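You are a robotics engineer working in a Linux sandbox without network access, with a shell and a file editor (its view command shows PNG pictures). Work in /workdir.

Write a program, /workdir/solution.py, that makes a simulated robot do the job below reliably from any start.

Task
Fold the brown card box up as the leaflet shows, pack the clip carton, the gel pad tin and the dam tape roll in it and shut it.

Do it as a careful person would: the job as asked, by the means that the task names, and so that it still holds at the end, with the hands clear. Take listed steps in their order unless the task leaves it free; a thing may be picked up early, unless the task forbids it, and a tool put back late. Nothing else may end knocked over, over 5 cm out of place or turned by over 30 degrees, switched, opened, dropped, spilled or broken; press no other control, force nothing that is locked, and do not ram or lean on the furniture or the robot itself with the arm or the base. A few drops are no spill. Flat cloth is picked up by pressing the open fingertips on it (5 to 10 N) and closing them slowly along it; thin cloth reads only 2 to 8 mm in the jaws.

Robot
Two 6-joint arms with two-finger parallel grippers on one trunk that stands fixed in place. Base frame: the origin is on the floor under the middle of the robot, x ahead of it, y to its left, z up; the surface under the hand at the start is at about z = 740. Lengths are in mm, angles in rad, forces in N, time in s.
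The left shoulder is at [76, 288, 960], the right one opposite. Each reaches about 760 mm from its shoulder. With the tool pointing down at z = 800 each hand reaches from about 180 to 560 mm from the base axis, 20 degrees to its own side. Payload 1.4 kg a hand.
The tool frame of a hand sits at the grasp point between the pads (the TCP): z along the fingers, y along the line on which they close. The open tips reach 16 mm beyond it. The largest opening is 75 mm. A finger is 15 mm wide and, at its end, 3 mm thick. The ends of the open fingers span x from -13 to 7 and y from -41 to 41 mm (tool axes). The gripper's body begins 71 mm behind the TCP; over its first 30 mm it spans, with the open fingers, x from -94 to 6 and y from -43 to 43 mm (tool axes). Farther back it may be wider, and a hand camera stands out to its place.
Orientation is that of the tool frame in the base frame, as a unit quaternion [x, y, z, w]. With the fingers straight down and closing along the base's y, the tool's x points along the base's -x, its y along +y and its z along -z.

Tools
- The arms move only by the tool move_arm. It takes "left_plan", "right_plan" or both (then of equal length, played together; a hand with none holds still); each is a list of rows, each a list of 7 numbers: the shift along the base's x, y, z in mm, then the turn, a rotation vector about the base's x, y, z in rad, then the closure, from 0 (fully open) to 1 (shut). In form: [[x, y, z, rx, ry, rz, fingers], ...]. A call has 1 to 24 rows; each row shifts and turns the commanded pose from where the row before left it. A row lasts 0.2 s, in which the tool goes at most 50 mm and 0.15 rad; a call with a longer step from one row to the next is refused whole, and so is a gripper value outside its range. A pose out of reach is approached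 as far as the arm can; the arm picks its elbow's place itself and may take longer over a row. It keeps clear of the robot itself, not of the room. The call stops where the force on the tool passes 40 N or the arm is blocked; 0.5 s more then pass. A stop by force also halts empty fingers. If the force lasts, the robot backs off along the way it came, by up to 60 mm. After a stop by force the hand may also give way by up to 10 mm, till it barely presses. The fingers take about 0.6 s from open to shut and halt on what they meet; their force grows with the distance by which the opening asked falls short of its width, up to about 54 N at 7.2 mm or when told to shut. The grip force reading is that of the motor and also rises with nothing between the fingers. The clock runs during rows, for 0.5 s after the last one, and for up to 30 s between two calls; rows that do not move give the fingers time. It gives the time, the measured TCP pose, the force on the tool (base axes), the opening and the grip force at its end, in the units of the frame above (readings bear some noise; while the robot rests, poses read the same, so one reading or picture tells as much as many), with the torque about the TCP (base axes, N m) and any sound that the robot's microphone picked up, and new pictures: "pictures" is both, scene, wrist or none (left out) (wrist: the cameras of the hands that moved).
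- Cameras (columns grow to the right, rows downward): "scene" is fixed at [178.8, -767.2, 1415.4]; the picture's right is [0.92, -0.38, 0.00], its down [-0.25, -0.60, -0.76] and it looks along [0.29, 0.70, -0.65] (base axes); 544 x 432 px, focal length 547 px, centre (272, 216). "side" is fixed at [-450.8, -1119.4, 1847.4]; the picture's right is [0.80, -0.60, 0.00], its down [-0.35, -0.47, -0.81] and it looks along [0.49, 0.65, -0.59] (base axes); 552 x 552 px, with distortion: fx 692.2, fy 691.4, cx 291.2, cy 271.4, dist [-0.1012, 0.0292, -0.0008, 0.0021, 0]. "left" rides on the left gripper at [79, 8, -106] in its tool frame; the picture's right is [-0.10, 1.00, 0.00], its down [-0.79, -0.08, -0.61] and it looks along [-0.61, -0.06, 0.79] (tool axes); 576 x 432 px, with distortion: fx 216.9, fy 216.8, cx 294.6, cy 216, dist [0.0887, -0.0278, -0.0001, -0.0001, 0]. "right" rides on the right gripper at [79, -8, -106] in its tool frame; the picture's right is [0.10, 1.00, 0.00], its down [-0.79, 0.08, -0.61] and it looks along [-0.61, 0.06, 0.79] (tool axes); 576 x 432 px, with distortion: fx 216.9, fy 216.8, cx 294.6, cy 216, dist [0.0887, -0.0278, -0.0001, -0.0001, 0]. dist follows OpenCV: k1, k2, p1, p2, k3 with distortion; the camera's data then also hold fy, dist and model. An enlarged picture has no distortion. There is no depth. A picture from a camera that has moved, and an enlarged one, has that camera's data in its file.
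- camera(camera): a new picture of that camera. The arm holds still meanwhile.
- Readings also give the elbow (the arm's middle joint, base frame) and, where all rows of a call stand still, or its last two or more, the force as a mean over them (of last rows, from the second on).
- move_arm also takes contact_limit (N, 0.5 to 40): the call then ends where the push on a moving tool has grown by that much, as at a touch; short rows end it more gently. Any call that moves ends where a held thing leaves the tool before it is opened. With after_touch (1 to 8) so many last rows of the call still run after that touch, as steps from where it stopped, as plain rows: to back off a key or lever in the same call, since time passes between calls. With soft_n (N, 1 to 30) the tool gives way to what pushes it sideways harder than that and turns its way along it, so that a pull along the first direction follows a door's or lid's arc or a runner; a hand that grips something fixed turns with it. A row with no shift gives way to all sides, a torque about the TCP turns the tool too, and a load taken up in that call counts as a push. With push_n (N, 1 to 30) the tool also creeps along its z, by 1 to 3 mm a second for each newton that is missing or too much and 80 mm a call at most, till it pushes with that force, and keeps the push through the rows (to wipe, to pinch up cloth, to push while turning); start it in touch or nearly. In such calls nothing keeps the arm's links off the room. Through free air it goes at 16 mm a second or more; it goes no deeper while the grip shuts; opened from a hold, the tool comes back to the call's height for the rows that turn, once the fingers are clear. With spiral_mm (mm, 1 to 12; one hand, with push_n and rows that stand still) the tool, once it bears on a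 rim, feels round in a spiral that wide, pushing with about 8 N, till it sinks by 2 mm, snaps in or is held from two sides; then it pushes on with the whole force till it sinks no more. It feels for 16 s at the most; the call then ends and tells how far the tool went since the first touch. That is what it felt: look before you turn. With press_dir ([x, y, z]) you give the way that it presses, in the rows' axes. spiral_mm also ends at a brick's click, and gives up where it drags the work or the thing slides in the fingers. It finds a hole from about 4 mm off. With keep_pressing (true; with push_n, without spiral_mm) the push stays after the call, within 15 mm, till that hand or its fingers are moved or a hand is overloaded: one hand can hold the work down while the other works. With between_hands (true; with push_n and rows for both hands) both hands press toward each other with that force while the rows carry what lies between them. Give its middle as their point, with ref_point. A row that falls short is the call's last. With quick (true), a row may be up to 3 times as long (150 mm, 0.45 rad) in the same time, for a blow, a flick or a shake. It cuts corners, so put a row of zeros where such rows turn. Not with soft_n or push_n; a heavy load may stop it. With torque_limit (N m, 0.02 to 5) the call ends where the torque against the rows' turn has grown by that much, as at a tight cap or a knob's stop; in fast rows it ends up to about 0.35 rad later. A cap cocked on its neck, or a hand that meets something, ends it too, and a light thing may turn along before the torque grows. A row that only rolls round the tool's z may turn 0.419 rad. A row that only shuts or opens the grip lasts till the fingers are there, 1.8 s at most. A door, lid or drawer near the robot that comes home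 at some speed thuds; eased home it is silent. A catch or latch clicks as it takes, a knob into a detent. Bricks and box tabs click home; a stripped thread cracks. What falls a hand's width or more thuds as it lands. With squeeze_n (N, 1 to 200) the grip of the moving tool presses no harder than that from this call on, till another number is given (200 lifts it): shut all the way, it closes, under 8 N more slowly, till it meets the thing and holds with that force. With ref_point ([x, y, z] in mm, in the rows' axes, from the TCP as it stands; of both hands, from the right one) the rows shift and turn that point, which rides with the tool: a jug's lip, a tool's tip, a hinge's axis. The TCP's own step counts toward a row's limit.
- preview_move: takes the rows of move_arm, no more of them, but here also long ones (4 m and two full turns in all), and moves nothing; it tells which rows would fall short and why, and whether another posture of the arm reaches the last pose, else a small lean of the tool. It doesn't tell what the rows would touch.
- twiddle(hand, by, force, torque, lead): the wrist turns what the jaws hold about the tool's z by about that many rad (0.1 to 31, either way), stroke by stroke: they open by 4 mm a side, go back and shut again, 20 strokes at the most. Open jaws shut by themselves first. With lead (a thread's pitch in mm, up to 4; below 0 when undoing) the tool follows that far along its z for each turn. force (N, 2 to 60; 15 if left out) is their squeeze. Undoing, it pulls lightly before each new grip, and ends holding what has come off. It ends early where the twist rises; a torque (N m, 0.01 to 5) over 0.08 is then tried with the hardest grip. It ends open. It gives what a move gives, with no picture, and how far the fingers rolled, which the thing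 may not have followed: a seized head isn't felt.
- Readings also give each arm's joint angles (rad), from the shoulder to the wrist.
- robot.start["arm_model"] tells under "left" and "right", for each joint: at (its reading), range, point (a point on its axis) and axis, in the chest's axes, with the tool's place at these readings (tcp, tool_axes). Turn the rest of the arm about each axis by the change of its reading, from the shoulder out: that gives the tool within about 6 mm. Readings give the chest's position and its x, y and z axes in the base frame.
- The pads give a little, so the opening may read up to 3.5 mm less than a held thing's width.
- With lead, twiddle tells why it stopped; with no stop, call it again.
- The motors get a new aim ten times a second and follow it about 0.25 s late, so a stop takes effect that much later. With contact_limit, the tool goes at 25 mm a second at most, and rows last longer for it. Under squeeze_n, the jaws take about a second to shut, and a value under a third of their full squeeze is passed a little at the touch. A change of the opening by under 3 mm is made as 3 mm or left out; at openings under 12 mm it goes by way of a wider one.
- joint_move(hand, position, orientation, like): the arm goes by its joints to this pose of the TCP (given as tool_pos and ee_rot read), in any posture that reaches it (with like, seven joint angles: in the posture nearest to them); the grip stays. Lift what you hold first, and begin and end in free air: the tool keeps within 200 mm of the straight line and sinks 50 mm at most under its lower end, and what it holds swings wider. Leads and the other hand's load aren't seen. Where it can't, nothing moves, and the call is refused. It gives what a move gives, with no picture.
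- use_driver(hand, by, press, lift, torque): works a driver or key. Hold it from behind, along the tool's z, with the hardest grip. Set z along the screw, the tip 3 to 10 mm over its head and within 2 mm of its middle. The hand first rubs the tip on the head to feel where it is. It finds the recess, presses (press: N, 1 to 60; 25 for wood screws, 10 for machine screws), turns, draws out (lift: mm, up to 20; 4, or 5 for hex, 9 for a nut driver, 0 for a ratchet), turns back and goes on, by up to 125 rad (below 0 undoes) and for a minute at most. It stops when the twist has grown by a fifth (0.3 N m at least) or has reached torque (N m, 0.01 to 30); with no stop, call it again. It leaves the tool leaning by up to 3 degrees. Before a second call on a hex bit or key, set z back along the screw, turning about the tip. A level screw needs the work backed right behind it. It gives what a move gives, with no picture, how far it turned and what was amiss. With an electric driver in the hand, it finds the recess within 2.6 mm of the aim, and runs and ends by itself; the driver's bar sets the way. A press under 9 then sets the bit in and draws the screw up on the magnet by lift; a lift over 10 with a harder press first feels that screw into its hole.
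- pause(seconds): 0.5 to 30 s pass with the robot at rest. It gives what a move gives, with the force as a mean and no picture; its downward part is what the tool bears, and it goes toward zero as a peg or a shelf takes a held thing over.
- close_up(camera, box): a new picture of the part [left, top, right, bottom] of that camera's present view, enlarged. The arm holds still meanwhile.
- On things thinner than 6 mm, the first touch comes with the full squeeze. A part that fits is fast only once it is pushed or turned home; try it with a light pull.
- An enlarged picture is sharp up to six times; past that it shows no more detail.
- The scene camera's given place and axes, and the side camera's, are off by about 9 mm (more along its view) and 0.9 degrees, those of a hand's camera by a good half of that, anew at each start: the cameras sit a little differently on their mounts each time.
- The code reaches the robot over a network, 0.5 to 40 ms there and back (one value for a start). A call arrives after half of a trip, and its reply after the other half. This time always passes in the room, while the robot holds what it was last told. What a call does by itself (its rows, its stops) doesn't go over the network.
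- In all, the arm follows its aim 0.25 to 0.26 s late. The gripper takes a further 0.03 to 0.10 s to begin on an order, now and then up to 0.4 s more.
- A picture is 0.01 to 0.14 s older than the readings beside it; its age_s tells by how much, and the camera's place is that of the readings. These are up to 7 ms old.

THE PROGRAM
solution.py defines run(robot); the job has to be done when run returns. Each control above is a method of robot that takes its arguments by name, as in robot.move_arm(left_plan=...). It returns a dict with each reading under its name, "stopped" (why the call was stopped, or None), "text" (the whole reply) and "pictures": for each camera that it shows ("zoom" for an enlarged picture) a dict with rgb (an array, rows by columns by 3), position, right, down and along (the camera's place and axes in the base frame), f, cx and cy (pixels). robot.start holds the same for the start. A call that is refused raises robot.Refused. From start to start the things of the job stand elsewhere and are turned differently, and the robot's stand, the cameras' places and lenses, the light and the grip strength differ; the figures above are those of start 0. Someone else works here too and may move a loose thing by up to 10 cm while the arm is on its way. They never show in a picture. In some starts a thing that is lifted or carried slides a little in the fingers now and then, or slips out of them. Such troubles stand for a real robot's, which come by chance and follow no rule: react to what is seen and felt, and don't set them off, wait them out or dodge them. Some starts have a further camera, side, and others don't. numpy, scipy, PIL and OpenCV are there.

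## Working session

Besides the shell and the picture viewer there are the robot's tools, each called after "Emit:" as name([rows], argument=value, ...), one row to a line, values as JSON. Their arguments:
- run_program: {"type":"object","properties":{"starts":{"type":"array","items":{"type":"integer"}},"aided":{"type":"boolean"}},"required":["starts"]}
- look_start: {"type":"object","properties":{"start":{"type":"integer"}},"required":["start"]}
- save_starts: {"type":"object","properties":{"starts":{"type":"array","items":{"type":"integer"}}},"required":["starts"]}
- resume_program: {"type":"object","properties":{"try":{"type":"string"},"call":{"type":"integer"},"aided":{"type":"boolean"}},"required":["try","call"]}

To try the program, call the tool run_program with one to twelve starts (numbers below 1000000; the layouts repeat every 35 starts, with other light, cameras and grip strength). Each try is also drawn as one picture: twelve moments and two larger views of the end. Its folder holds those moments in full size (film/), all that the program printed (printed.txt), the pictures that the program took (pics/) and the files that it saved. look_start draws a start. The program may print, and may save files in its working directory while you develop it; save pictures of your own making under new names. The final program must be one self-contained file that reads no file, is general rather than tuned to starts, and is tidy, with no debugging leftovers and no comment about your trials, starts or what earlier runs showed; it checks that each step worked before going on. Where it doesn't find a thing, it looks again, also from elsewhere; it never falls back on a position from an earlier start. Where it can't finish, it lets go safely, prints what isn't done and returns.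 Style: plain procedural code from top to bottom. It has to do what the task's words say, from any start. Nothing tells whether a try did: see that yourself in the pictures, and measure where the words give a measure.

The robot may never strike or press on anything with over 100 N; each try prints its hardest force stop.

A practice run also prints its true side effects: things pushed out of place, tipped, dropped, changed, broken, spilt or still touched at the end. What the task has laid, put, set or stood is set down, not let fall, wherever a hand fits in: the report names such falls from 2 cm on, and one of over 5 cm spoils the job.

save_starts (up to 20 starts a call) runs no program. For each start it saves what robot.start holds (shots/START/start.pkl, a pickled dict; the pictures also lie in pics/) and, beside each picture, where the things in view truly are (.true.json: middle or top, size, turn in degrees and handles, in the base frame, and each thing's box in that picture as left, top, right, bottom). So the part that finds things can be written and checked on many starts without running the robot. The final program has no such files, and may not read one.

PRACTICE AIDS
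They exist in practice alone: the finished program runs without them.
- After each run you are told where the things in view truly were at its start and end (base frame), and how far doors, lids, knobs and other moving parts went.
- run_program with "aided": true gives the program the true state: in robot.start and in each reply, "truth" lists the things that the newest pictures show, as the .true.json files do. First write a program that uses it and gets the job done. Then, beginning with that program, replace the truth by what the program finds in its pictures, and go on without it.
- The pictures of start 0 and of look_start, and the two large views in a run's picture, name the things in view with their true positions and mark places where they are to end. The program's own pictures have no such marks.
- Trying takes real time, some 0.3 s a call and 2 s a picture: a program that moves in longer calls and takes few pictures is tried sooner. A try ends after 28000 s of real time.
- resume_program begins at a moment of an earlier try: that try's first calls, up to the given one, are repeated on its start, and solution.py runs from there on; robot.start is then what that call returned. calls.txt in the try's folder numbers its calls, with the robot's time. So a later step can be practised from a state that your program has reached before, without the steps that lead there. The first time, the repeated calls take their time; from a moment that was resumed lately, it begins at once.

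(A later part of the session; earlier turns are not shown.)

```bash
cd /workdir && cat q5.py
```

```text
# ---------------------------------------------------------------- moving the box about

MIDDLE = vec(0, 56, 0)  # of the flat blank


def on_the_way(place, part):
    """The box so far along its way to a place (x, y, turn)."""
    box = S['box']
    first, last = box['p'] + box['R'] @ MIDDLE, vec(*place[:2], TABLE + 1.5) + about(UP, place[2]) @ MIDDLE
    R = about(UP, part * wrap(place[2] - heading(box['R'][:, 0]))) @ box['R']
    return dict(box, p=first + (last - first) * part - R @ MIDDLE, R=R)


def lies_at(place, reach, turn):
    return np.linalg.norm(S['box']['p'][:2] - place[:2]) < reach and abs(wrap(heading(S['box']['R'][:, 0]) - place[2])) < turn


def slide_blank(place):
    """Draw the flat blank towards a place with a fingertip of each hand, as far as one hold allows."""
    def spot(point, part):
        box = on_the_way(place, part)
        return box['p'] + box['R'] @ point + 3 * UP

    points = [vec(u, v, 0) for v in (-140, -95, -40, 10, 50, 95, 150, 210) for u in (-60, 0, 60)] + [vec(u, v, 0) for u in (-112, 112) for v in (-40, 40)]
    for share in (1, 0.7, 0.5, 0.3):
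        holds = {h: [] for h in HANDS}
        for h in HANDS:
            turns = [tool(b * SIDE[h], out, across * SIDE[h]) for b, out, across in ((0, -20, 25), (-50, -10, 20), (-60, 5, 15), (-40, -25, 35))]
            for point in points:
                path = [spot(point, part) for part in np.linspace(0, share, 4)]
                if min(p[0] for p in path) > S['edge'] + 15:
                    score, R = max(((min(ease(h, p - R @ TIP, R) for p in path), R) for R in turns), key=lambda pair: pair[0])
                    holds[h].append((score, point, R, np.array([balls(p - R @ TIP, R) for p in path])))
        pairs = [(min(a[0], b[0], gap_between(a[3], b[3]).min() / 50, np.linalg.norm(a[1] - b[1]) / 200,
                      (a[3][:, 0, 1] - b[3][:, 0, 1]).min() / 60), a, b) for a in holds['left'] for b in holds['right']]
        score, *chosen = max(pairs, key=lambda pair: pair[0], default=(0,))
        if score > 0.5:
            break
    else:
        raise Trouble('the blank lies out of the reach of both hands')
    point = {h: hold[1] for h, hold in zip(HANDS, chosen)}
    travel({h: way(spot(point[h], 0) + 10 * UP, hold[2], 1, at=TIP) for h, hold in zip(HANDS, chosen)})
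    move({h: [way(spot(point[h], 0)), way(force=-10 * UP)] for h in HANDS}, speed=40)
    pull = {h: 5 * unit(spot(point[h], share) - spot(point[h], 0.9 * share)) - 10 * UP for h in HANDS}
    move({h: [way(spot(point[h], part), force=pull[h]) for part in np.linspace(0, share, 9)[1:]] for h in HANDS}, speed=80)
    for _ in range(3):
        miss = {h: (spot(point[h], share) - place_of(h)) * [1, 1, 0] for h in HANDS}
        if max(map(np.linalg.norm, miss.values())) < 4:
            break
        move({h: way(force=S['arm'][h]['force'] + np.clip(0.3 * miss[h], -3, 3)) for h in HANDS})
    a, b = (place_of(h) for h in HANDS)
    R = about(UP, heading(a - b) - heading(point['left'] - point['right']))
    S['box'] = dict(flat_box(*((a + b - R @ (point['left'] + point['right'])) / 2)[:2], heading(R[:, 0])), angles=S['box']['angles'])
    move({h: [way(force=np.zeros(3)), way(tip + 80 * UP)] for h, tip in zip(HANDS, (a, b))})


def shift_by_side(place):
    """Take the box by a side wall and slide it towards a place, as far as one hold allows."""
    box = S['box']
    edges = (outline_points(box) - box['p']) @ box['R']
    holds = [(vec(u, v, 30), tool(bulge, 0, lean)) for u, name in ((-87, 'left side'), (87, 'right side')) if angle(name) > 70
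             for v in (-25, 0, 25) for bulge in (90, -90) for lean in range(-45, 46, 15)]
    holds = [(point, R) for point, R in holds if clearance(point, R, 34, edges[np.abs(edges[:, 0] - point[0]) > 9]) > 6]
    for share in (1, 0.7, 0.5, 0.3):
        boxes = [on_the_way(place, part) for part in np.linspace(0, share, 7)]
        checks = [(b['p'], b['R']) for b in boxes] + [(b['p'] + 110 * UP, b['R']) for b in (boxes[0], boxes[-1])]
        options = [(min(-3 * R[2, 2] - 1.5, *(ease(h, t + T @ point, T @ R) for t, T in checks)) - abs(point[1]) / 1000, h, point, R)
                   for h in HANDS for point, R in holds]
        score, hand, point, R = max(options, key=lambda option: option[0], default=[0] * 4)
        if score > 0.5:
            break
    else:
        raise Trouble('the box is out of reach')
    (p, turn), *poses = [(b['p'] + b['R'] @ point, b['R'] @ R) for b in boxes]
    travel({OTHER[hand]: parked(OTHER[hand]), hand: [way(p - 60 * turn[:, 2], turn, closure(34), at=np.zeros(3)), way(p)]})
    grip_card(hand)
    move({hand: [way(*pose, force=-2.5 * UP) for pose in poses]}, speed=100, turn=0.5)
    S['box'] = boxes[-1]
    let_go(hand, 26)


def grip_card(hand, least=0.8):
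    move({hand: way(grip=1)}, hold=4, squeeze_n=200)
    if not least < S['reply'][hand + '_width'] < least + 8:
        raise Trouble(f'the {hand} hand missed the card')


def on_front(box):
    """Where the right hand holds the front wall. It leans less than a tilted tray."""
    return pose_on(box, 'base', vec(24, -65.5, 35), np.eye(3))[0], box['R'] @ about([-1, 0, 0], 0.6 * box['angles'][0]) @ tool(0, -42)


def hold_front(place):
    """The right hand takes the tray by its front wall, sets it level, slides it to a place and holds it down there."""
    box = S['box']
    if 'right' not in S['busy']:
        p, R = on_front(box)
        travel({'right': way(p - 45 * R[:, 2], R, closure(44), at=np.zeros(3))})
        settle('right', within=2)
        move({'right': way(p)}, speed=60)
        grip_card('right', 5)
        S['busy'].add('right')
    level = [changed(box, base=tilt) for tilt in np.linspace(angle('base'), 0, 5)[1:]] * int(angle('base') > 3)
    S['box'] = changed(on_the_way(place, 1), base=0, back_wall=angle('back wall') - 5 * bool(level))
    move({'right': [way(*on_front(b)) for b in level] + [way(force=-3 * UP), way(*on_front(S['box'])), way(force=-12 * UP)]}, speed=80, turn=0.5)
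    follow_holder()


def follow_holder():
    """The tray is where the hand that holds it has got to."""
    S['box'] = dict(S['box'], p=S['box']['p'] + (place_of('right', np.zeros(3)) - on_front(S['box'])[0]) * [1, 1, 0])


def shift_by_front(place):
    hold_front(place)
    let_go('right')


# ---------------------------------------------------------------- moves about a crease

def work_at(name):
    """Take a panel's crease as the origin of `local`. Gives the hand on that panel's side, then the other."""
    _, point, axis, _ = PANELS[name]
    along = S['box']['R'] @ [*axis, 0]
    out = np.cross(UP, along)
    along = along * np.sign(along[0])
    S['origin'], S['axes'] = S['box']['p'] + S['box']['R'] @ [*point, 0], np.column_stack([out, along, UP])
    return ('left', 'right') if out[1] > 0 else ('right', 'left')


def local(p=None, R=None, grip=None, force=None, at=None, seconds=0):
    """A way point in the crease's axes: out along the flat panel, along the crease away from the robot, and up."""
    axes = S['axes']
    mirror = vec(1, np.sign(np.linalg.det(axes)), 1)
    return way(None if p is None else S['origin'] + axes @ p, None if R is None else axes @ R * mirror, grip,
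               None if force is None else axes @ force, None if at is None else at * mirror, seconds)


def local_place(hand):
    return (place_of(hand, S['arm'][hand]['at']) - S['origin']) @ S['axes']


def polar(radius, degrees, along=0):
    return vec(radius * np.cos(np.radians(degrees)), along, radius * np.sin(np.radians(degrees)))


def pad_corner(R, opening):
    """In the tool's axes, the lowest point of the pad's end on the finger that lies inside the crease."""
    return vec(6 * np.clip(-R[2, 0] / 0.1, -1, 1), -np.sign(R[0, 1]) * opening / 2, 16)


def hold_down(hand, place, opening):
    """Press the card onto the table with both fingertips."""
    travel({hand: local(place + 12 * UP, tool(0, -40), closure(opening), at=TIP)})
    move({hand: [local(place + 4 * UP), local(force=-18 * UP)]}, speed=40)


def let_set():
    """Keep a crease bent for a while, so that it springs back less."""
    act('pause', seconds=7)


# ---------------------------------------------------------------- folding

def pry_up(name):
    """Raise a flat side wall's edge: one fingertip bears just inside the crease, the other nips the edge and rolls over it."""
    hand = work_at(name)[0]
    R, opening, spot = tool(90, 4, -18), 62.5, vec(-7.5, 25, 1.5)
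    travel({hand: local(spot + 7.5 * UP, R, closure(opening), at=pad_corner(R, opening))})
    settle(hand)
    move({hand: [local(spot), local(force=-20 * UP)]}, speed=30)
    move({hand: local(grip=1)}, hold=6, squeeze_n=12)
    move({hand: local(spot, tool(90, -38, -18), at=pad_corner(R, S['reply'][hand + '_width']))}, turn=0.4, hold=12)
    move({hand: local(spot, tool(90, -22, -18))}, turn=0.4)
    move({hand: local(spot, grip=closure(70), at=pad_corner(R, 70), force=-3 * UP, seconds=0.8)}, squeeze_n=200)
    S['box'] = changed(S['box'], **{name: 17})
    lift_off(hand)


def push_over(name):
    """Get a fingertip under a raised side wall and bend it far over, while the other hand holds the base down."""
    def pushing(degrees, force):
        radius = 49.5 * np.interp(degrees, [30, 110], [0.77, 0.68])
        return local(polar(radius, degrees - 7, 25), tool(90, np.interp(degrees, [50, 160], [50, 15])), force=polar(force, degrees + 90))

    (hand, holder), top, force = work_at(name), 150, 2.5
    travel({hand: local([61.5, 25, 8], tool(90, 50), 1, at=TIP)})
    hold_down(holder, vec(-112, 25, 0), 20)
    move({hand: [pushing(a, np.interp(a, [20, 60], [0, force])) for a in (17, 32, 47, 62)]}, speed=40)
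    for aim in (80, 100, 120, 136, top, top, top):
        move({hand: pushing(aim, force + 0.3)}, speed=40)
        short = aim - 7 - heading(local_place(hand)[::2])
        force = np.clip(force + 0.15 * short, 1, 10)
        if aim == top and abs(short) < 3:
            break
    let_set()
    move({hand: [pushing(a, 0) for a in np.linspace(top, 80, 5)] + [local([60, 25, 90])]}, speed=60)
    S['box'] = changed(S['box'], **{name: 83})
    lift_off(holder)


def fold_ear(name):
    """Take an ear by its faces from above and turn it well past the right angle, while the other hand holds the blank down."""
    s, end = np.sign(PANELS[name][3][0])
    hand, holder = work_at('back wall' if end > 0 else 'front wall')
    box, side, point, now, top, options = S['box'], PANELS[name][0], vec(126 * s, 114 * end, 0), angle(name), 154, []

    def turned(degrees, R):
        return pose_on(changed(box, **{name: degrees, side: max(angle(side), 88)}), name, point, R)

    for face in (1, -1):
        for lean in (0, -12, 12, -24, 24):
            for first in (0, 8, 16):
                R = about(UP, lean) @ frame([-s, 0, 0], [0, 0, face])
                poses = [turned(degrees, R) for degrees in np.linspace(now + first, top, 10)]
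                score = min(ease(hand, p + lift * UP, turn) for p, turn in poses for lift in (0, 70))
                options.append((score - first / 100 - abs(lean) / 100, R, first, poses))
    _, R, first, ((_, turn), *poses) = max(options, key=lambda option: option[0])
    p = pose_on(changed(box, **{name: now + first}), name, point, R)[0]
    hold_down(holder, vec(-215, 25, 0), 60)
    travel({hand: [way(p + 50 * UP, turn, closure(44), at=np.zeros(3)), way(p)]})
    settle(hand)
    grip_card(hand)
    move({hand: [way(*pose) for pose in poses]}, turn=0.6, hold=3)
    let_set()
    move({hand: [way(*turned(degrees, R)) for degrees in np.linspace(top, 94, 5)[1:]]}, turn=0.6)
    S['box'] = changed(box, **{name: 90})
    let_go(hand, 24, 50)
    lift_off(holder)


def fork(x, z, lean, opening, inward, down):
    """The way point of a hand astride the front wall, by its inner fingertip."""
    R = tool(90, lean)
    return local([x, 0, z], R, closure(opening), vec(-inward, 0, -down), vec(0, -np.sign(R[0, 1]) * opening / 2, 16))


def press_along(hand, forks, gain):
    """Take a hand through some forks, adding to their inward and downward forces as it falls short."""
    extra = np.zeros(2)
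    for x, z, lean, opening, *push in forks:
        move({hand: fork(x, z, lean, opening, *(push + extra))}, speed=30, slipping=2)
        extra = np.clip(extra + np.multiply(gain, local_place(hand)[::2] - [x, z]), -5, 4)


def roll_front(name):
    """Raise the front wall and roll the inner wall over the ears, while the other hand holds the box by a side wall.

    The inner finger draws along the inner wall as it presses, so that the wall's top bends first. It then eases the front wall
    off the free side, which the top can so press upright by its ear. A wall that is bent over already is raised by the outer
    finger. At last the jaws close on both walls, which takes the tabs to their slots."""
    def on_side(degrees, box=S['box']):
        return pose_on(changed(box, left_side=degrees), 'left side', vec(-112.5, 24, 0), about([0, -1, 0], 90) @ tool(-90, 0, 30))

    hand, holder = work_at('front wall')
    side, bent = min(angle('left side'), 82), angle('wall top') + angle('inner wall') > 45
    p, R = on_side(side)
    travel({hand: fork(25, 80, 55, 56, 0, 0) if bent else fork(118, 13, 50, 0, 0, 0),
            holder: [way(p - 75 * R[:, 2], R, closure(36), at=np.zeros(3)), way(p)]})
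    settle(holder)
    grip_card(holder)
    if bent:
        path = [fork(3, 65, 55, 56, 1.5, -1), fork(-10, 66, 48, 48, 2.5, -1), fork(-18, 64, 42, 43, 3, -0.5), fork(-30, 59.5, 33, 36, 4, 0)]
    else:
        move({holder: way(*on_side(side, changed(dict(S['box'], p=S['box']['p'] + 14 * UP), base=6)), force=UP)}, speed=60)
        move({hand: fork(94, 13, 50, 0, 0, 0)}, speed=60)
        path = [fork(83, 30, 50, 0, 1, -1), fork(66, 48, 50, 0, 1, -1), fork(42, 61, 50, 0, 1.5, -1), fork(21, 65, 50, 0, 2, -0.5), fork(0, 64, 48, 0, 3.5, 0)]
    move({holder: [way(p, R), way(force=-14 * UP)]}, speed=40)
    move({hand: path[:-1]}, speed=40)
    move({holder: way(*on_side(90.5))})
    move({hand: path[-1]}, speed=30)
    S['origin'] = S['origin'] + np.clip((place_of(hand, path[-1]['at']) - path[-1]['p']) @ S['axes'][:, 0] - 2, -6, 4) * S['axes'][:, 0]
    if bent:
        press_along(hand, [(-27, 48, 22, 32, 3, 3), (-24, 38, 16, 30, 2, 4)], (0, 0.3))
    else:
        press_along(hand, [(-5, 71, 45, 18, 3.5, 0.3), (-12, 70, 43, 24, 4.5, 3), (-19, 65, 35, 31, 3.5, 3.5), (-25, 59, 27, 35, 2.5, 4)], (0.3, 0.3))
        x = local_place(hand)[0]
        press_along(hand, [(x + 9, 55, 22, 12 - x, -1, 3.5), (x + 8, 48, 17, 12 - x, -1, 3.5), (x + 7, 39, 14, 9 - x, -0.5, 3.5)], (0, 0.3))
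        let_set()
    press_along(hand, [(-22, 28, 14, 29, 1, 3.5), (-21, 18, 10, 25, 2, 3.5), (-19, 13, 0, 21, 2.5, 3)], (0, 0.3))
    if local_place(hand)[2] > 28:
        raise Trouble('the inner wall did not go down')
    move({hand: fork(-7, 13, 0, 8, 2, 2) | dict(grip=1)}, hold=7, slipping=2)
    if S['reply'][hand + '_width'] < 5:
        raise Trouble('the jaws did not get both walls')
    for squeeze in (18, 24, 24):
        if S['clicks'] < 2:
            move({hand: [fork(-9.5, local_place(hand)[2], 0, 12.5, 2, 0), fork(-9.5, 16, 0, 12.5, 2, 0)]}, slipping=2, squeeze_n=200)
            move({hand: fork(-7, 16, 0, 8, 2, 2) | dict(grip=1)}, hold=4, slipping=2, squeeze_n=squeeze)
        for force in (10, 17, 23):
            if S['clicks'] < 2 and local_place(hand)[2] > 5:
                move({hand: fork(-7, 10, 0, 8, 0, force) | dict(grip=1)}, slipping=2)
    S['box'] = changed(S['box'], front_wall=90, wall_top=78, inner_wall=101, left_side=90, right_side=90, left_front_ear=90, right_front_ear=90)
    let_go(hand, 30, 90)
    let_go(holder, 30, 80)


def press_tabs(name):
    """Press on the rolled wall's top until its tabs have clicked into the base."""
    hand = work_at('front wall')[0]
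    travel({hand: local([-3.5, 0, 56], tool(160), 1, at=TIP)})
    settle(hand)
    move({hand: local([-3.5, 0, 50])}, speed=20)
    for force in (8, 15, 22, 26):
        move({hand: way(force=-force * UP)}, hold=4)
        if S['clicks'] >= 2 and force > 20:
            S['locked'], S['box'] = True, changed(S['box'], front_wall=90, wall_top=90, inner_wall=90)
            break
    lift_off(hand)


def raise_back(name):
    """Bend the back wall square to the base: the lid is held flat while the tray is rocked up onto the wall."""
    def pushing(degrees, force, radius=146):
        return local(polar(radius, 164 - degrees), tool(90, np.interp(degrees, [0, 90], [-58, -34])), 1, polar(-force, 170 - degrees), TIP)

    holder, hand = work_at(name)
    travel({holder: local([64, 0, 12], tool(180, 40), closure(20), at=TIP), hand: pushing(0, 0, 156)})
    move({holder: [local([64, 0, 4]), local(force=-18 * UP)]}, speed=40)
    move({hand: [pushing(0, 0), pushing(0, 4)]}, speed=30)
    move({hand: [pushing(degrees, 5) for degrees in np.linspace(5, 92, 13)]}, speed=60)
    let_set()
    move({hand: [pushing(degrees, 3) for degrees in np.linspace(85, 48, 6)] + [pushing(46, 0, 180)]}, speed=60)
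    S['box'] = changed(S['box'], base=38, back_wall=38)
    lift_off(holder)


def take_from_end(p, R, opening):
    """The left hand takes a part of the raised lid by its faces."""
    travel({'left': way(p - 45 * R[:, 2], R, closure(opening), at=np.zeros(3))})
    settle('left', within=2)
    move({'left': way(p)}, speed=60)
    grip_card('left')


def fold_wing(name):
    """Take a wing from the lid's end and turn it well past the right angle, while the tray is held."""
    box, s, top = S['box'], np.sign(PANELS[name][3][0][0]), 153
    point, R = vec(116 * s, 220, 0), about(UP, -10 * s) @ frame([0, -1, 0], [0, 0, -s])
    wall, lid, now = angle('back wall'), angle('lid'), angle(name)
    first = max(now, 25) if s < 0 else now

    def turned(degrees):
        part = np.clip((degrees - first) / 90, 0, 1)
        return pose_on(changed(box, back_wall=wall + 12 * part, lid=lid + 8 * part, **{name: degrees}), name, point, R)

    take_from_end(turned(now)[0], turned(first)[1], 56)
    move({'left': [way(*turned(degrees)) for degrees in np.linspace(first, top, 12)]}, turn=0.6)
    let_set()
    S['box'] = changed(box, **{name: 90})
    move({'left': [way(*turned(degrees)) for degrees in np.linspace(top, 94, 5)[1:]] + [way(*pose_on(S['box'], name, point, R))]}, turn=0.6)
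    let_go('left', 30)
    follow_holder()


def fold_flap(name):
    """Take the flap and turn it over while the lid is lowered onto the table, which bears the strain."""
    box, top = S['box'], 112
    point, R = vec(0, 278, 0), about(UP, 30) @ frame([0, -1, 0], [0, 0, -1])
    wall, lid, now = angle('back wall'), angle('lid'), angle(name)

    def turned(part, flap):
        return pose_on(changed(box, base=wall * part, lid=lid + (15 - lid) * part, lid_flap=flap), name, point, R)

    take_from_end(*turned(0, now), 50)
    move({'left': [way(*turned(part, now + (top - now) * part)) for part in np.linspace(0, 1, 10)[1:]]}, speed=80, turn=0.5)
    let_set()
    move({'left': [way(*turned(part, top * (0.6 + 0.4 * part))) for part in np.linspace(1, 0, 7)[1:]]}, speed=80, turn=0.5)
    S['box'] = changed(box, lid_flap=0.6 * top)
    let_go('left', 30)


def behind_lid(wall, lid, force=None):
    """The way point of a hand with one fingertip on the lid and the other behind the back wall."""
    tip = polar(49.3, wall) + polar(58, wall + lid) + polar(2, wall + lid - 90)
    across = tip - polar(36, wall) - polar(2.5, wall - 90)
    R, opening = tool(90, min(66, 180 - heading(across[::2]))), np.linalg.norm(across) * (wall > 60)
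    return local(tip + [0, 66, 0], R, closure(opening), force, vec(0, np.sign(R[2, 1]) * opening / 2, 16))


def before_flap(lid, flap, off=0):
    return polar(49.3, 90) + polar(127.9, 90 + lid) + polar(24, 90 + lid + flap) + polar(2 + off, lid + flap, 54)


def shut_lid(name):
    """One hand bends the back wall and the lid over, while the other holds the box down and then tucks the flap in."""
    (behind, ahead), flap, force = work_at('back wall'), angle('lid flap'), 2.5
    travel({ahead: local([-100, 87, 58], tool(90, -50), 1, at=TIP), behind: dict(behind_lid(50, 0), p=local([170, 66, 55])['p'])})
    settle(ahead, behind)
    move({ahead: [local([-100, 87, 49]), local(force=-9 * UP)]}, speed=30)
    move({behind: [behind_lid(wall, lid, polar(push, wall + lid + 90)) for wall, lid, push in ((38, 0, 0), (55, 0, 0.3), (72, 2, 0.8), (90, 6, 1.5))]}, speed=60)
    for lid in (20, 34, 48, 59, 59, 59):
        aim = behind_lid(90, lid, polar(force, 190 + lid))
        move({behind: aim}, speed=40)
        short = (aim['p'] - place_of(behind, aim['at'])) @ S['axes'] @ polar(1, 180 + lid)
        if lid == 59 and abs(short) < 1.5:
            break
        force = np.clip(force + 0.25 * short, 1, 7)
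    move({behind: local(force=force * vec(-0.3, 0, -1))})
    move({ahead: [local(force=np.zeros(3)), local([-106, 87, 58]), local([-175, 87, 75]), local(before_flap(60, flap, 30), tool(90, -58)),
                  local(before_flap(60, flap, 8))]}, speed=80)
    pushes = [(degrees, (degrees - flap) / 12) for degrees in np.linspace(flap, 112, 4)]
    move({ahead: [local(before_flap(60, degrees), force=vec(push, 0, 0)) for degrees, push in pushes],
          behind: [local(force=vec(-0.7 * push - 0.3 * force, 0, -force)) for _, push in pushes]}, speed=30, hold=3)
    move({ahead: [local(before_flap(lid, 108)) for lid in (68, 76)], behind: [behind_lid(90, lid) for lid in (68, 76)]}, speed=20, hold=3)
    move({ahead: [local(force=np.zeros(3)), local([-170, 54, 75]), local([-150, 0, 115])], behind: local(force=vec(-1.5, 0, -4))}, speed=60)
    move({ahead: local([-124, 0, 100], tool(90), closure(16))})
    move({ahead: local([-124, 0, 66])}, speed=80)
    move({ahead: local([-124, 0, 50], force=-6 * UP), behind: behind_lid(90, 89, vec(-1, 0, -2))}, speed=20)
    for force in (10, 14):
        if local_place(ahead)[2] > 52:
            move({ahead: way(force=-force * UP)})
    let_set()
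    S['box'] = changed(S['box'], back_wall=88, lid=92, lid_flap=88, left_lid_wing=90, right_lid_wing=90)
    move({behind: [local(force=np.zeros(3)), local([-30, 66, 110])]})
    lift_off(ahead)
```

```bash
cd /workdir && cat q8.py q6.py; cat dev.py aid.py x.py
```

```text
# ---------------------------------------------------------------- seeing the things

def thing_mask(name, cam):
    """1 where a picture has the thing's colour: the carton is yellow, or pale where it glares, the tin blue, the tape black."""
    smooth = cv2.GaussianBlur(cam['rgb'].astype(np.float32), (0, 0), 0.6)
    (red, green, blue), top = np.moveaxis(smooth, 2, 0), smooth.max(2)
    if name == 'clip carton':
        yellow = np.uint8(np.minimum(red, green) - blue - 1.2 * np.abs(red - green) > 0.17 * (top + 15))
        gain = smooth / np.median(smooth[top > np.percentile(top, 40)], 0)
        glare = (green > 235) | (gain[..., 1] > 1.1) & (gain[..., 0] - gain[..., 2] > 0.12) & (green > 0.83 * red)
        patches = cv2.connectedComponents(np.uint8(glare) & ~yellow)[1]
        areas = np.bincount(patches.ravel()) * ((cam['position'][2] - TABLE - 21) / cam['focal'][0]) ** 2
        glare &= (areas[patches] < 5000) & np.isin(patches, patches[cv2.dilate(yellow, np.ones((7, 7))) > 0])
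        return np.float32(cv2.morphologyEx(yellow | glare, cv2.MORPH_CLOSE, np.ones((3, 3))))
    if name == 'gel pad tin':
        return np.float32(blue - red > 0.28 * (top + 15))
    return np.float32((top < 0.5 * np.percentile(top, 70)) & (np.abs(brownness(cam['rgb'])) < 0.25))


def search_thing(name, cam, mask):
    """The best match (up to 1) for a thing on the table in one picture, and its spot."""
    (length, width, height), step, half = SIZES[name], 2, 26
    image, seen = top_view(cam, mask, TABLE + height * (1 if name == 'dam tape roll' else 0.5), step)
    image, best = np.pad(image * seen, half), (-1, None)
    x, y = np.meshgrid(*[np.arange(-half, half + 1) * step] * 2, indexing='ij')
    for turn in [0] if is_round(name) else range(0, 180, 15):
        u, v = about(UP, -turn)[:2, :2] @ [x.ravel(), y.ravel()]
        beyond = (np.hypot(u, v) - width / 2 if is_round(name) else np.maximum(np.abs(u) - length / 2, np.abs(v) - width / 2)).reshape(x.shape)
        parts = [(beyond < -2, 1), ((beyond > 5) & (beyond < 14), -1)]
        if name == 'dam tape roll':
            parts = [((beyond < -2) & (beyond > -11), 1), ((beyond > 4) & (beyond < 14), -0.8), ((beyond < -13) & (beyond > -18), -0.6)]
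        score = cv2.matchTemplate(image, np.float32(sum(weight * part / part.sum() for part, weight in parts)), cv2.TM_CCORR)
        score[:int(S['edge'] / step)], score[350:], score[:, :65], score[:, -65:] = -1, -1, -1, -1
        i, j = np.unravel_index(score.argmax(), score.shape)
        best = max(best, (score[i, j], vec(i * step, j * step - 700, TABLE, turn)), key=lambda option: option[0])
    return best


def fit_thing(name, cam, mask, spot):
    """Shift and turn a thing until its outline in the picture holds as much of its colour as can be. Gives that share, and its spot."""
    def outline(spot):
        hull = cv2.convexHull(np.int32((project(cam, thing_points(name, spot)) - low) * 64 - 8))
        return cv2.fillConvexPoly(np.zeros(patch.shape, np.uint8), hull, 1, shift=4)

    pixels = project(cam, thing_points(name, spot))
    low, high = (np.int32(np.clip(corner, 0, cam['size'])) for corner in (pixels.min(0) - 30, pixels.max(0) + 30))
    patch = cv2.resize(mask[low[1]:high[1], low[0]:high[0]], None, fx=4, fy=4)
    for size in (4, 4, 2, 2, 1, 1, 0.5):
        for step in [[1, 0, 0, 0], [0, 1, 0, 0]] + [[0, 0, 0, 2]] * (not is_round(name)):
            spot = max((spot + np.multiply(step, size * k) for k in (0, -1, 1)), key=lambda spot: ((patch - 0.5) * outline(spot)).sum())
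    return (patch * outline(spot)).sum() / max(outline(spot).sum(), 1) * in_picture(cam, pixels, 0).mean(), spot


def spot_thing(name, cam):
    """How surely (up to 1) a picture shows a thing, and its spot. A view from above counts for more than one from the side."""
    mask = thing_mask(name, cam)
    match, spot = search_thing(name, cam, mask)
    if match < 0.3:
        return 0, spot
    spot[2] += 3 * within(PANELS['base'][3], *((spot[:3] - S['box']['p']) @ S['box']['R'])[:2])
    share, spot = fit_thing(name, cam, mask, spot)
    return min(match + 0.15, share + (0.15 if name == 'dam tape roll' else 0)) - 0.3 * (1 - unit(cam['position'] - spot[:3])[2]), spot


def find_things(*names):
    """Find things in the latest pictures. For those that don't show well, look again from one post after the other."""
    best = dict.fromkeys(names, (0, None))
    for post in (None, *POSTS):
        if post:
            S['cams'] = look_from(post)
        for name in names:
            if best[name][0] < SURE:
                best[name] = max(best[name], *(spot_thing(name, cam) for cam in S['cams']), key=lambda option: option[0])
        if all(match >= SURE for match, _ in best.values()):
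            break
    for name, (match, spot) in best.items():
        if match < 0.5:
            raise Trouble(f'the {name} is not to be seen')
        S['things'][name] = spot


SURE = 0.72


# ---------------------------------------------------------------- carrying the things

SIZES = {'clip carton': (70, 45, 21), 'gel pad tin': (51, 51, 19), 'dam tape roll': (54, 54, 18)}
PACKED = {'clip carton': (46, 2), 'gel pad tin': (-8, 26), 'dam tape roll': (-45, -20)}  # places on the box's base
SQUEEZE = 14
GRASP = 20  # the TCP's height over a held thing's underside


def is_round(name):
    return SIZES[name][0] == SIZES[name][1]


def thing_points(name, spot):
    """Points round the lower and the upper rim of a thing at a spot (x, y, z of its underside, turn)."""
    length, width, height = SIZES[name]
    ring = np.array([polar(1, degrees)[::2] for degrees in range(0, 360, 15)])
    if not is_round(name):
        ring /= np.abs(ring).max(1, keepdims=True)
    ring = ring * [length / 2, width / 2]
    return np.vstack([np.c_[ring, np.full(len(ring), z)] for z in (0, height)]) @ about(UP, spot[3]).T + spot[:3]


def obstacles(name):
    """Points on the raised parts of the box and on the other things."""
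    points = outline_points(S['box'])
    return np.vstack([points[points[:, 2] > TABLE + 8]] + [thing_points(n, spot) for n, spot in S['things'].items() if n != name])


def holds_at(hand, name, spot, lean, opening, points):
    """The turns of the hand that can hold a thing at a spot, each with a mark for its reach and its room. A spot's turn may be left open."""
    p, options = spot[:3] + GRASP * UP, []
    for turn in np.arange(-180, 180, 15) if is_round(name) or np.isnan(spot[3]) else spot[3] + vec(0, 180):
        R = about(UP, turn) @ tool(0, *lean)
        reach = min(ease(hand, p + lift * UP, R) for lift in (0, 75))
        if reach > 0.2:
            options.append((min(reach, clearance(p, R, opening, points) / 6), turn, R))
    return options


def route(hand, name, first, last):
    """Way points for a held thing between two poses of the TCP, as low over the table as the box and the other things allow."""
    points, options = obstacles(name), []
    far = points[:, 0].max() + 70
    for corners in ([], [(far, first[0][1]), (far, last[0][1])]):
        corners = np.array([first[0][:2], *corners, last[0][:2]])
        lengths = np.r_[0, np.cumsum(np.linalg.norm(np.diff(corners, axis=0), axis=1) + 1e-6)]
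        parts, poses = np.linspace(0, 1, int(lengths[-1] / 30) + 6), []
        for part, (_, turned) in zip(parts, between(hand, *[(p + R @ TIP, R) for p, R in (first, last)], parts)):
            R = about(UP, heading(turned[:, 1]) - heading(first[1][:, 1])) @ first[1]
            p = vec(*(np.interp(part * lengths[-1], lengths, corners[:, i]) for i in (0, 1)), TABLE + GRASP + 18)
            under = points[np.linalg.norm(points[:, :2] - p[:2], axis=1) < SIZES[name][0] / 2 + 25, 2]
            p[2] = max(p[2], under.max(initial=0) + GRASP + 14)
            while clearance(p, R, SIZES[name][1], points) < 12:
                p[2] += 8
            poses.append((p, R))
        heights = [p[2] for p, _ in poses]
        poses = [(vec(*p[:2], max(heights[max(i - 1, 0):i + 2])), R) for i, (p, R) in enumerate(poses)]
        if all(ease(hand, *pose) > 0.1 for pose in poses):
            options.append((max(heights) + lengths[-1] / 20, [way(*pose) for pose in poses]))
    return min(options, key=lambda option: option[0], default=(0, None))[1]


def plan_carry(name, goal):
    """The hand that suits best, and its axes at the start and at the goal. None where there is no way."""
    spot, points, options = S['things'][name], obstacles(name), []
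    for lean in [(out, across) for across in (0, -8, 8, -16, 16) for out in (0, 15, -15, 30, -30, -42)]:
        for hand in HANDS:
            firsts = holds_at(hand, name, spot, lean, SIZES[name][1] + 16, points)
            lasts = holds_at(hand, name, goal, lean, SIZES[name][1] + 5, points) if firsts else []
            options += [(min(a[0], b[0]) - abs(lean[0]) / 100 - abs(lean[1]) / 30 - abs(wrap(a[1] - b[1])) / 600, hand, a[2], b[2]) for a in firsts for b in lasts]
        if options and max(option[0] for option in options) > 0.75:
            break
    for score, hand, first, last in sorted(options, key=lambda option: -option[0])[:40:2]:
        if score > -0.6 and route(hand, name, (spot[:3] + GRASP * UP, first), (goal[:3] + GRASP * UP, last)):
            return hand, first, last


def carry(name, goal):
    """Pick a thing up and set it down at a spot."""
    width = SIZES[name][1]
    for _ in range(4):
        spot, plan = S['things'][name], plan_carry(name, goal)
        if plan is None:
            raise Trouble(f'no hand can carry the {name}')
        hand, first, last = plan
        travel({OTHER[hand]: parked(OTHER[hand]), hand: way(spot[:3] + (GRASP + 75) * UP, first, 0, at=np.zeros(3))}, hold=3)
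        match, S['things'][name] = spot_thing(name, in_base(hand_view(hand, call('camera', camera=hand)['pictures'][hand])))
        if match < 0.5:
            S['things'][name] = spot
            raise Trouble(f'the {name} is not where it was')
        twist = 0 if is_round(name) else wrap(2 * (S['things'][name][3] - spot[3])) / 2
        if np.linalg.norm(S['things'][name][:2] - spot[:2]) < 12 and abs(twist) < 8:
            break
    else:
        raise Trouble(f'the {name} does not stay in its place')
    p, end, first = S['things'][name][:3] + GRASP * UP, goal[:3] + GRASP * UP, about(UP, twist) @ first
    path = route(hand, name, (p, first), (end, last))
    if path is None:
        raise Trouble(f'there is no way for the {name}')
    move({hand: way(p + 30 * UP, first, closure(min(width + 18, 75)))})
    settle(hand, within=1.5)
    move({hand: way(p)}, speed=60)
    move({hand: way(grip=1)}, hold=6, squeeze_n=SQUEEZE)
    if not width - 8 < S['reply'][hand + '_width'] < width + 3:
        raise Trouble(f'the hand missed the {name}')
    try:
        move({hand: path + [way(end + 28 * UP, last)]}, speed=120)
        settle(hand)
    except Trouble:
        if S['reply'][hand + '_width'] > width - 8:
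            travel({hand: way(p, first, at=np.zeros(3))}, speed=100)
        raise
    move({hand: [way(end), way(force=-1.5 * UP)]}, speed=40)
    S['things'][name] = vec(*goal[:3], heading(last[:, 1]) - 90)
    move({hand: [way(force=np.zeros(3)), way(grip=closure(width + 6), seconds=0.8), way(seconds=0.6), way(end + 70 * UP)]}, speed=80, squeeze_n=200)


def in_the_way(spot, place):
    """Whether a thing at this spot would be where the box is worked on, or where it passes on its way to a place."""
    swept = np.vstack([outline_points(on_the_way(place, part))[::3] for part in np.linspace(0, 1, 12)])
    return -385 < spot[1] < 330 or np.linalg.norm(swept[:, :2] - spot[:2], axis=1).min() < 65


def set_aside(name, place):
    """Carry a thing to the nearest free spot beside the working room."""
    here = S['things'][name]
    spots = [vec(x, y, TABLE, np.nan) for x in np.arange(max(S['edge'] + 60, 300), 580, 35) for y in (-410, -450, -490, 350, 400, 450, 490)]
    spots = [spot for spot in spots if not in_the_way(spot, place)
             and all(np.linalg.norm(spot[:2] - other[:2]) > 100 for n, other in S['things'].items() if n != name)]
    for spot in sorted(spots, key=lambda spot: np.linalg.norm(spot[:2] - here[:2]) + abs(spot[0] - 420))[:8]:
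        if plan_carry(name, spot):
            return carry(name, spot)
    raise Trouble(f'there is no free spot for the {name}')


def packed_spot(name):
    box = S['box']
    return vec(*(box['p'] + box['R'] @ [*PACKED[name], 1.5]), heading(box['R'][:, 1]))


def is_packed(name, spare):
    """Whether a thing lies in the box, clear of where the wings and the flap go in, give or take `spare`."""
    points = (thing_points(name, S['things'][name]) - S['box']['p']) @ S['box']['R']
    return np.abs(points[:, 0]).max() < 80 + spare and -57 - spare < points[:, 1].min() and points[:, 1].max() < 66 + spare


# ---------------------------------------------------------------- the job

def safely(step, *arguments):
    """Do a step, and draw back if it goes wrong. Tells whether it ran to its end."""
    try:
        step(*arguments)
    except (Trouble, S['robot'].Refused) as trouble:
        print(f'Drawing back: {trouble}')
        back_off()
        return False
    return True


def attempt(step, *arguments):
    """Try a step, then look at the box."""
    safely(step, *arguments)
    if not safely(observe, step, arguments[0]):
        observe(step, arguments[0])


def clear_table(place):
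    find_things(*SIZES)
    for name in SIZES:
        for _ in range(5):
            if not in_the_way(S['things'][name], place):
                break
            safely(set_aside, name, place)
            S['cams'] = look_from(POSTS[0])
            find_things(*SIZES)
        else:
            raise Trouble(f'the {name} is in the way')
    observe(set_aside, None)


def bring_box(place, reach=18, turn=6):
    """Get the box to lie level at a place (x, y, turn)."""
    for _ in range(7):
        if lies_at(place, reach, turn) and angle('base') < 8:
            return
        if angle('back wall') > 20:
            attempt(shift_by_front, place)
        else:
            attempt(shift_by_side if max(angle('left side'), angle('right side')) > 70 else slide_blank, place)
    raise Trouble('the box could not be brought to its working place')


def fold(step, name, least, place):
    """Repeat a step, with the box at its place, until the panel is seen to stand at the least angle."""
    for _ in range(4):
        if angle(name) >= least:
            return
        if step is fold_wing:
            attempt(hold_front, place)
        else:
            bring_box(place)
        if step is not fold_wing or S['busy']:
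            attempt(step, name)
    if angle(name) < least:
        raise Trouble(f'the {name} is not folded')


def place_for(work):
    """Where the box is to lie (x, y, turn) for a part of the work: in easy reach, and far enough from the table's edge."""
    x, y, turn, room = {'sides': (338, 0, -90, 0), 'ears': (358, 0, 0, 0), 'walls': (365, 0, 0, 95), 'left wing': (440, -150, 5, 0),
                        'right wing': (400, -120, 20, 0), 'lid': (375, -30, 0, 60)}[work]
    return vec(max(x, S['edge'] + room) if room else x, y, turn)


def make_room():
    calibrate()
    clear_table(place_for('sides'))
    bring_box(place_for('sides'), 12, 5)
    recheck_calibration()


def fold_sides():
    for name in ('left side', 'right side'):
        fold(pry_up, name, 11, place_for('sides'))
        fold(push_over, name, 76, place_for('sides'))


def fold_ears():
    for name in ('left back ear', 'right back ear', 'left front ear', 'right front ear'):
        fold(fold_ear, name, 83, place_for('ears'))


def fold_front():
    for _ in range(5):
        bring_box(place_for('walls'))
        attempt(roll_front, 'front wall')
        if angle('front wall') > 80:
            bring_box(place_for('walls'))
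            attempt(press_tabs, 'wall top')
        if S['locked']:
            return
    if angle('front wall') < 80:
        raise Trouble('the front wall does not stay up')
    print('The front wall stands, but its tabs were not heard to click.')


def fold_lid():
    fold(raise_back, 'back wall', 25, place_for('walls'))
    fold(fold_wing, 'left lid wing', 82, place_for('left wing'))
    fold(fold_wing, 'right lid wing', 82, place_for('right wing'))
    attempt(shift_by_front, place_for('lid'))
    fold(fold_flap, 'lid flap', 55, place_for('lid'))


def pack():
    """Carry one thing after the other into the box, until all are seen to lie in it."""
    tries = dict.fromkeys(SIZES, 0)
    while True:
        bring_box(place_for('lid'))
        for name in SIZES:
            find_things(name)
            if not is_packed(name, 6 * max(tries[name] - 1, 0)):
                break
        else:
            return
        if tries[name] == 5:
            raise Trouble(f'the {name} is not packed')
        tries[name] += 1
        attempt(carry, name, packed_spot(name))


def shut():
    fold(shut_lid, 'lid', 86, place_for('lid'))


JOB = [('making room for the box', make_room), ('folding the sides up', fold_sides), ('folding the ears in', fold_ears),
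       ('rolling the front wall', fold_front), ('folding the back wall, the wings and the flap', fold_lid), ('packing', pack), ('shutting the lid', shut)]


def run(robot):
    begin(robot)
    for i, (_, part) in enumerate(JOB):
        try:
            part()
        except (Trouble, robot.Refused) as trouble:
            print(f'Giving up, as {trouble}. Not done:', ', '.join(words for words, _ in JOB[i:]))
            back_off()
            break
    else:
        print('The box is folded, packed and shut.')
    safely(travel, {h: parked(h) for h in HANDS})

# ================= development aids
import pickle, os, time, sys
np.set_printoptions(precision=1, suppress=True, linewidth=200)
DEV = dict(calls=0, truth={}, log=[], obs=0, verbose=False)
LOG = open('log.txt', 'a') if 'runs' in os.getcwd() else sys.stdout
say = print
def print(*a, **k): say(*a, **k, file=LOG, flush=True)
class Spy:
    def __init__(s, robot): s.r = robot; s.start = robot.start; s.Refused = robot.Refused; note(robot.start)
    def __getattr__(s, name):
        def call(**kw):
            r = getattr(s.r, name)(**kw); DEV['calls'] += 1; note(r)
            if r.get('stopped') or 'short by' in r['text']: print('   STOP', DEV['calls'], where(), r['stopped'], [l[:200] for l in r['text'].split('\n') if 'short by' in l])
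            for l in r['text'].split('\n'):
                if 'heard' in l or 'click' in l: print('   SOUND', DEV['calls'], where(), l[:120])
            return r
        return call
def where():
    f = sys._getframe(1)
    while f and f.f_code.co_name in ('call', 'act', 'move', 'travel', 'where', 'settle', 'mv', 'look'): f = f.f_back
    return f'{f.f_code.co_name}:{f.f_lineno}'
def note(r):
    for t in r.get('truth', []) or []: DEV['truth'][t['name'].replace('brown card box', '').strip() or 'base'] = dict(t, call=DEV['calls'])
def save(name):
    pickle.dump(({k: v for k, v in S.items() if k != 'robot'}, DEV), open(f'ck_{name}.pkl', 'wb')); print('CHECKPOINT', name, 'call', DEV['calls'], 't', S['reply']['clock'], 'real', round(time.time() - T0))
def load(robot, path):
    s, d = pickle.load(open(path, 'rb')); S.clear(); S.update(s); DEV.update(d); S['robot'] = Spy(robot)
T0 = time.time()
short = lambda n: ''.join(w[0] for w in n.split()) if n != 'lid' else n
def truth(tag='', cam='scene'):
    if cam: S['robot'].camera(camera=cam)
    T = DEV['truth']; seen = DEV.setdefault('seen', {}); b = T['base']
    print('  T', DEV['calls'], tag, b['centre'], b['yaw'], b['tilt'], ' '.join(f"{short(k)}={t['now']}" for k, t in sorted(T.items()) if 'now' in t and abs(t['now'] - seen.get(k, 0)) > 1))
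    seen.update({k: t['now'] for k, t in T.items() if 'now' in t and abs(t['now'] - seen.get(k, 0)) > 1})
def true_box():
    T = DEV['truth']; tilted = T['base']['tilt'] > 4; P, Q = ([], []) if tilted else ([(0, 0)], [T['base']['centre'][:2]])
    for n in ('back wall',) if tilted else ('left side', 'right side', 'front wall', 'back wall'):
        if n in T and (tilted or T[n]['call'] == T['base']['call']): P.append(PANELS[n][1]); Q.append(T[n]['pivot'][:2])
    P = np.array(P, float); Q = np.array(Q, float)
    x = least_squares(lambda v: np.r_[((P @ about(UP, v[2])[:2, :2].T) + v[:2] - Q).ravel(), v[2] - T['base']['yaw']], [*Q[0], T['base']['yaw']]).x
    b = flat_box(*x)
    for n, i in INDEX.items():
        if n in T and 'now' in T[n]: b['angles'][i] = T[n]['now']
    if tilted: b['angles'][0] = T['base']['tilt']
    return b
def true_thing(n):
    t = DEV['truth'][n]; return vec(*t['centre'][:2], t['centre'][2] - SIZES[n][2] / 2, t.get('yaw', 0))
def record(kind, **data):
    DEV['obs'] += 1
    pickle.dump(dict(data, kind=kind, true=true_box() if has_truth() else None, off=DEV.get('off'), things={n: true_thing(n) for n in SIZES if n in DEV['truth']}, step=DEV.get('step'), truth=DEV['truth'],
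                     S={k: v for k, v in S.items() if k in ('box', 'things', 'cal', 'scene', 'edge', 'busy', 'locked')}, joints={h: read_joints(h) for h in HANDS}), open(f"obs_{DEV['obs']:03d}.pkl", 'wb'))
def zoom(P, rad, name='scene'):
    return enlarged(camera_of(S['lens']['scene']), np.asarray(P) + rad * np.vstack([np.eye(3), -np.eye(3)]))
def W(*v): b = S['box']; return b['p'] + b['R'] @ (vec(*v) - [0, 0, 1.5])
def hgap(): return round(float(gap_between(*[balls(*true_pose(h)) for h in HANDS])))
_move = move
def move(ways, **kw):
    if DEV['verbose'] and 'pictures' not in kw and sys._getframe(1).f_code.co_name in DEV['verbose']:
        _move(ways, pictures=DEV.get('pics', 'wrist'), **kw); r = S['reply']; A = S.get('axes', np.eye(3))
        T = DEV['truth']; i = lambda v: ' '.join(f'{x:.0f}' for x in v)
        print('  ', where().split(':')[1], *[f"{h[0]} {i(local_place(h))} e {i((place_of(h, S['arm'][h]['at']) - S['arm'][h]['p'] - S['arm'][h]['R'] @ S['arm'][h]['at']) @ A)} w{r[h + '_width']:.1f}" for h in ways], 'F', i(S['arm'][list(ways)[0]]['force'] @ A), end=''); brief()
    else: _move(ways, **kw)
    if kw.get('squeeze_n') == SQUEEZE: print('   grasp', [(S['reply'][h + '_width'], S['reply'][h + '_grasp_force']) for h in ways])
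_safely = safely
def safely(step, *a):
    if step not in (observe, travel): DEV['step'] = f"{step.__name__} {a[0]}"; save_quiet()
    return _safely(step, *a)
def save_quiet():
    pickle.dump(({k: v for k, v in S.items() if k != 'robot'}, DEV), open(f"ck_{DEV['calls']}.pkl", 'wb')); print('>', DEV['calls'], DEV['step'], 't', round(S['reply']['clock']))
STAGES = ['start', 'sides', 'ears', 'front', 'back', 'pack', 'shut']
def stages(first='start', last='shut'):
    for i in range(STAGES.index(first), STAGES.index(last) + 1):
        JOB[i][1](); save(STAGES[i])
def start(robot):
    begin(Spy(robot))
def autoload(robot, *paths):
    paths = [f'/workdir/runs/{p.split()[0]}/ck_{p.split()[1]}.pkl' for p in paths]
    gap = lambda r: abs(r['clock'] - robot.start['clock']) + np.abs(np.subtract(r['left_tool_pos'], robot.start['left_tool_pos'])).sum()
    best = min((gap(pickle.load(open(p, 'rb'))[0]['reply']), p) for p in paths); load(robot, best[1]); print('loaded', best)
_run = run
def full(robot):
    try: _run(Spy(robot))
    finally: say([l.strip()[:150] for l in open('log.txt') if l.startswith(('Giving', 'The '))], 'drawn back', sum(l.startswith('Drawing') for l in open('log.txt')))

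def brief():
    T = DEV['truth']; seen = DEV.setdefault('seen', {}); b = T['base']; pose = [round(v) for v in (*b['centre'], b['yaw'], b['tilt'])]
    moved = np.abs(np.subtract(pose, DEV.get('pose', 0))).max() > 1
    if moved: DEV['pose'] = pose
    print(' |', *pose * int(moved), ' '.join(f"{short(k)}={t['now']:.0f}" for k, t in sorted(T.items()) if 'now' in t and abs(t['now'] - seen.get(k, 0)) > 1.5))
    seen.update({k: t['now'] for k, t in T.items() if 'now' in t and abs(t['now'] - seen.get(k, 0)) > 1.5})
_hold_down = hold_down
def hold_down(hand, *a): _hold_down(hand, *a); r = S['reply']; print('   hold', hand, r[hand + '_ft_force'], round(local_place(hand)[2], 1))
# ---- compare vision with the truth
def has_truth(): return 'base' in DEV['truth']
def set_off():
    if has_truth(): DEV['off'] = S['box']['p'] - true_box()['p']; print('off', DEV['off'], round(wrap(heading(S['box']['R'][:, 0]) - heading(true_box()['R'][:, 0])), 2), end=' ')
    print('scene', S['scene'][:3], np.degrees(S['scene'][3:]), 'views', len(S['views']))
_calibrate, _recheck, _fit_box, _find_things, _spot_thing = calibrate, recheck_calibration, fit_box, find_things, spot_thing
def calibrate(): _calibrate(); set_off(); print('edge', S['edge'], 'box', S['spots'])
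def recheck_calibration(): _recheck(); set_off()
def fit_box(cams, expected, step, name):
    b, share = _fit_box(cams, expected, step, name); record('box', cams=cams, expected=expected, fitted=b, share=share, stepname=step.__name__, name=name)
    old = DEV.get('angles', np.zeros(15)); DEV['angles'] = b['angles']
    line = f"  seen #{DEV['obs']} {share:.2f} {b['p'][0]:.0f} {b['p'][1]:.0f} {heading(b['R'][:, 0]):.1f} " + ' '.join(f"{short(n)}={b['angles'][i]:.0f}" for n, i in INDEX.items() if abs(b['angles'][i] - old[i]) > 2)
    if has_truth():
        t = true_box(); d = b['p'] - t['p'] - DEV['off']; e = b['angles'] - t['angles']
        line += f" | err {d[0]:.1f} {d[1]:.1f} {wrap(heading(b['R'][:, 0]) - heading(t['R'][:, 0])):.1f} " + ' '.join(f"{short(n)}:{b['angles'][i]:.0f}({t['angles'][i]:.0f})" for n, i in INDEX.items() if abs(e[i]) > 4 and (i not in (2, 3) or b['angles'][1] < 80))
    print(line); return b, share
def thing_line(n, spot):
    if not has_truth() or n not in DEV['truth']: return f'{n.split()[-1]} {spot}'
    d = spot - true_thing(n) - [*DEV['off'], 0]
    return f"{n.split()[-1]} {spot} err {d[0]:.0f} {d[1]:.0f} {0 if is_round(n) else wrap(2 * d[3]) / 2:.0f}" + (f" TILT {DEV['truth'][n]['tilt']}" if DEV['truth'][n].get('tilt', 0) > 4 else '')
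def find_things(*names):
    c = DEV['calls']
    try: _find_things(*names)
    finally: record('things', cams=S['cams'])
    print(f"  found #{DEV['obs']} +{DEV['calls'] - c}", '; '.join(thing_line(n, S['things'][n]) for n in names))
def spot_thing(name, cam):
    m, spot = _spot_thing(name, cam)
    if sys._getframe(1).f_code.co_name == 'carry': record('thing', cams=[cam], name=name); print(f"  hover #{DEV['obs']} {m:.2f}", thing_line(name, spot))
    return m, spot
def run(robot):
    DEV['verbose']=['press_along','roll_front','shut_lid']
    full(robot)
```

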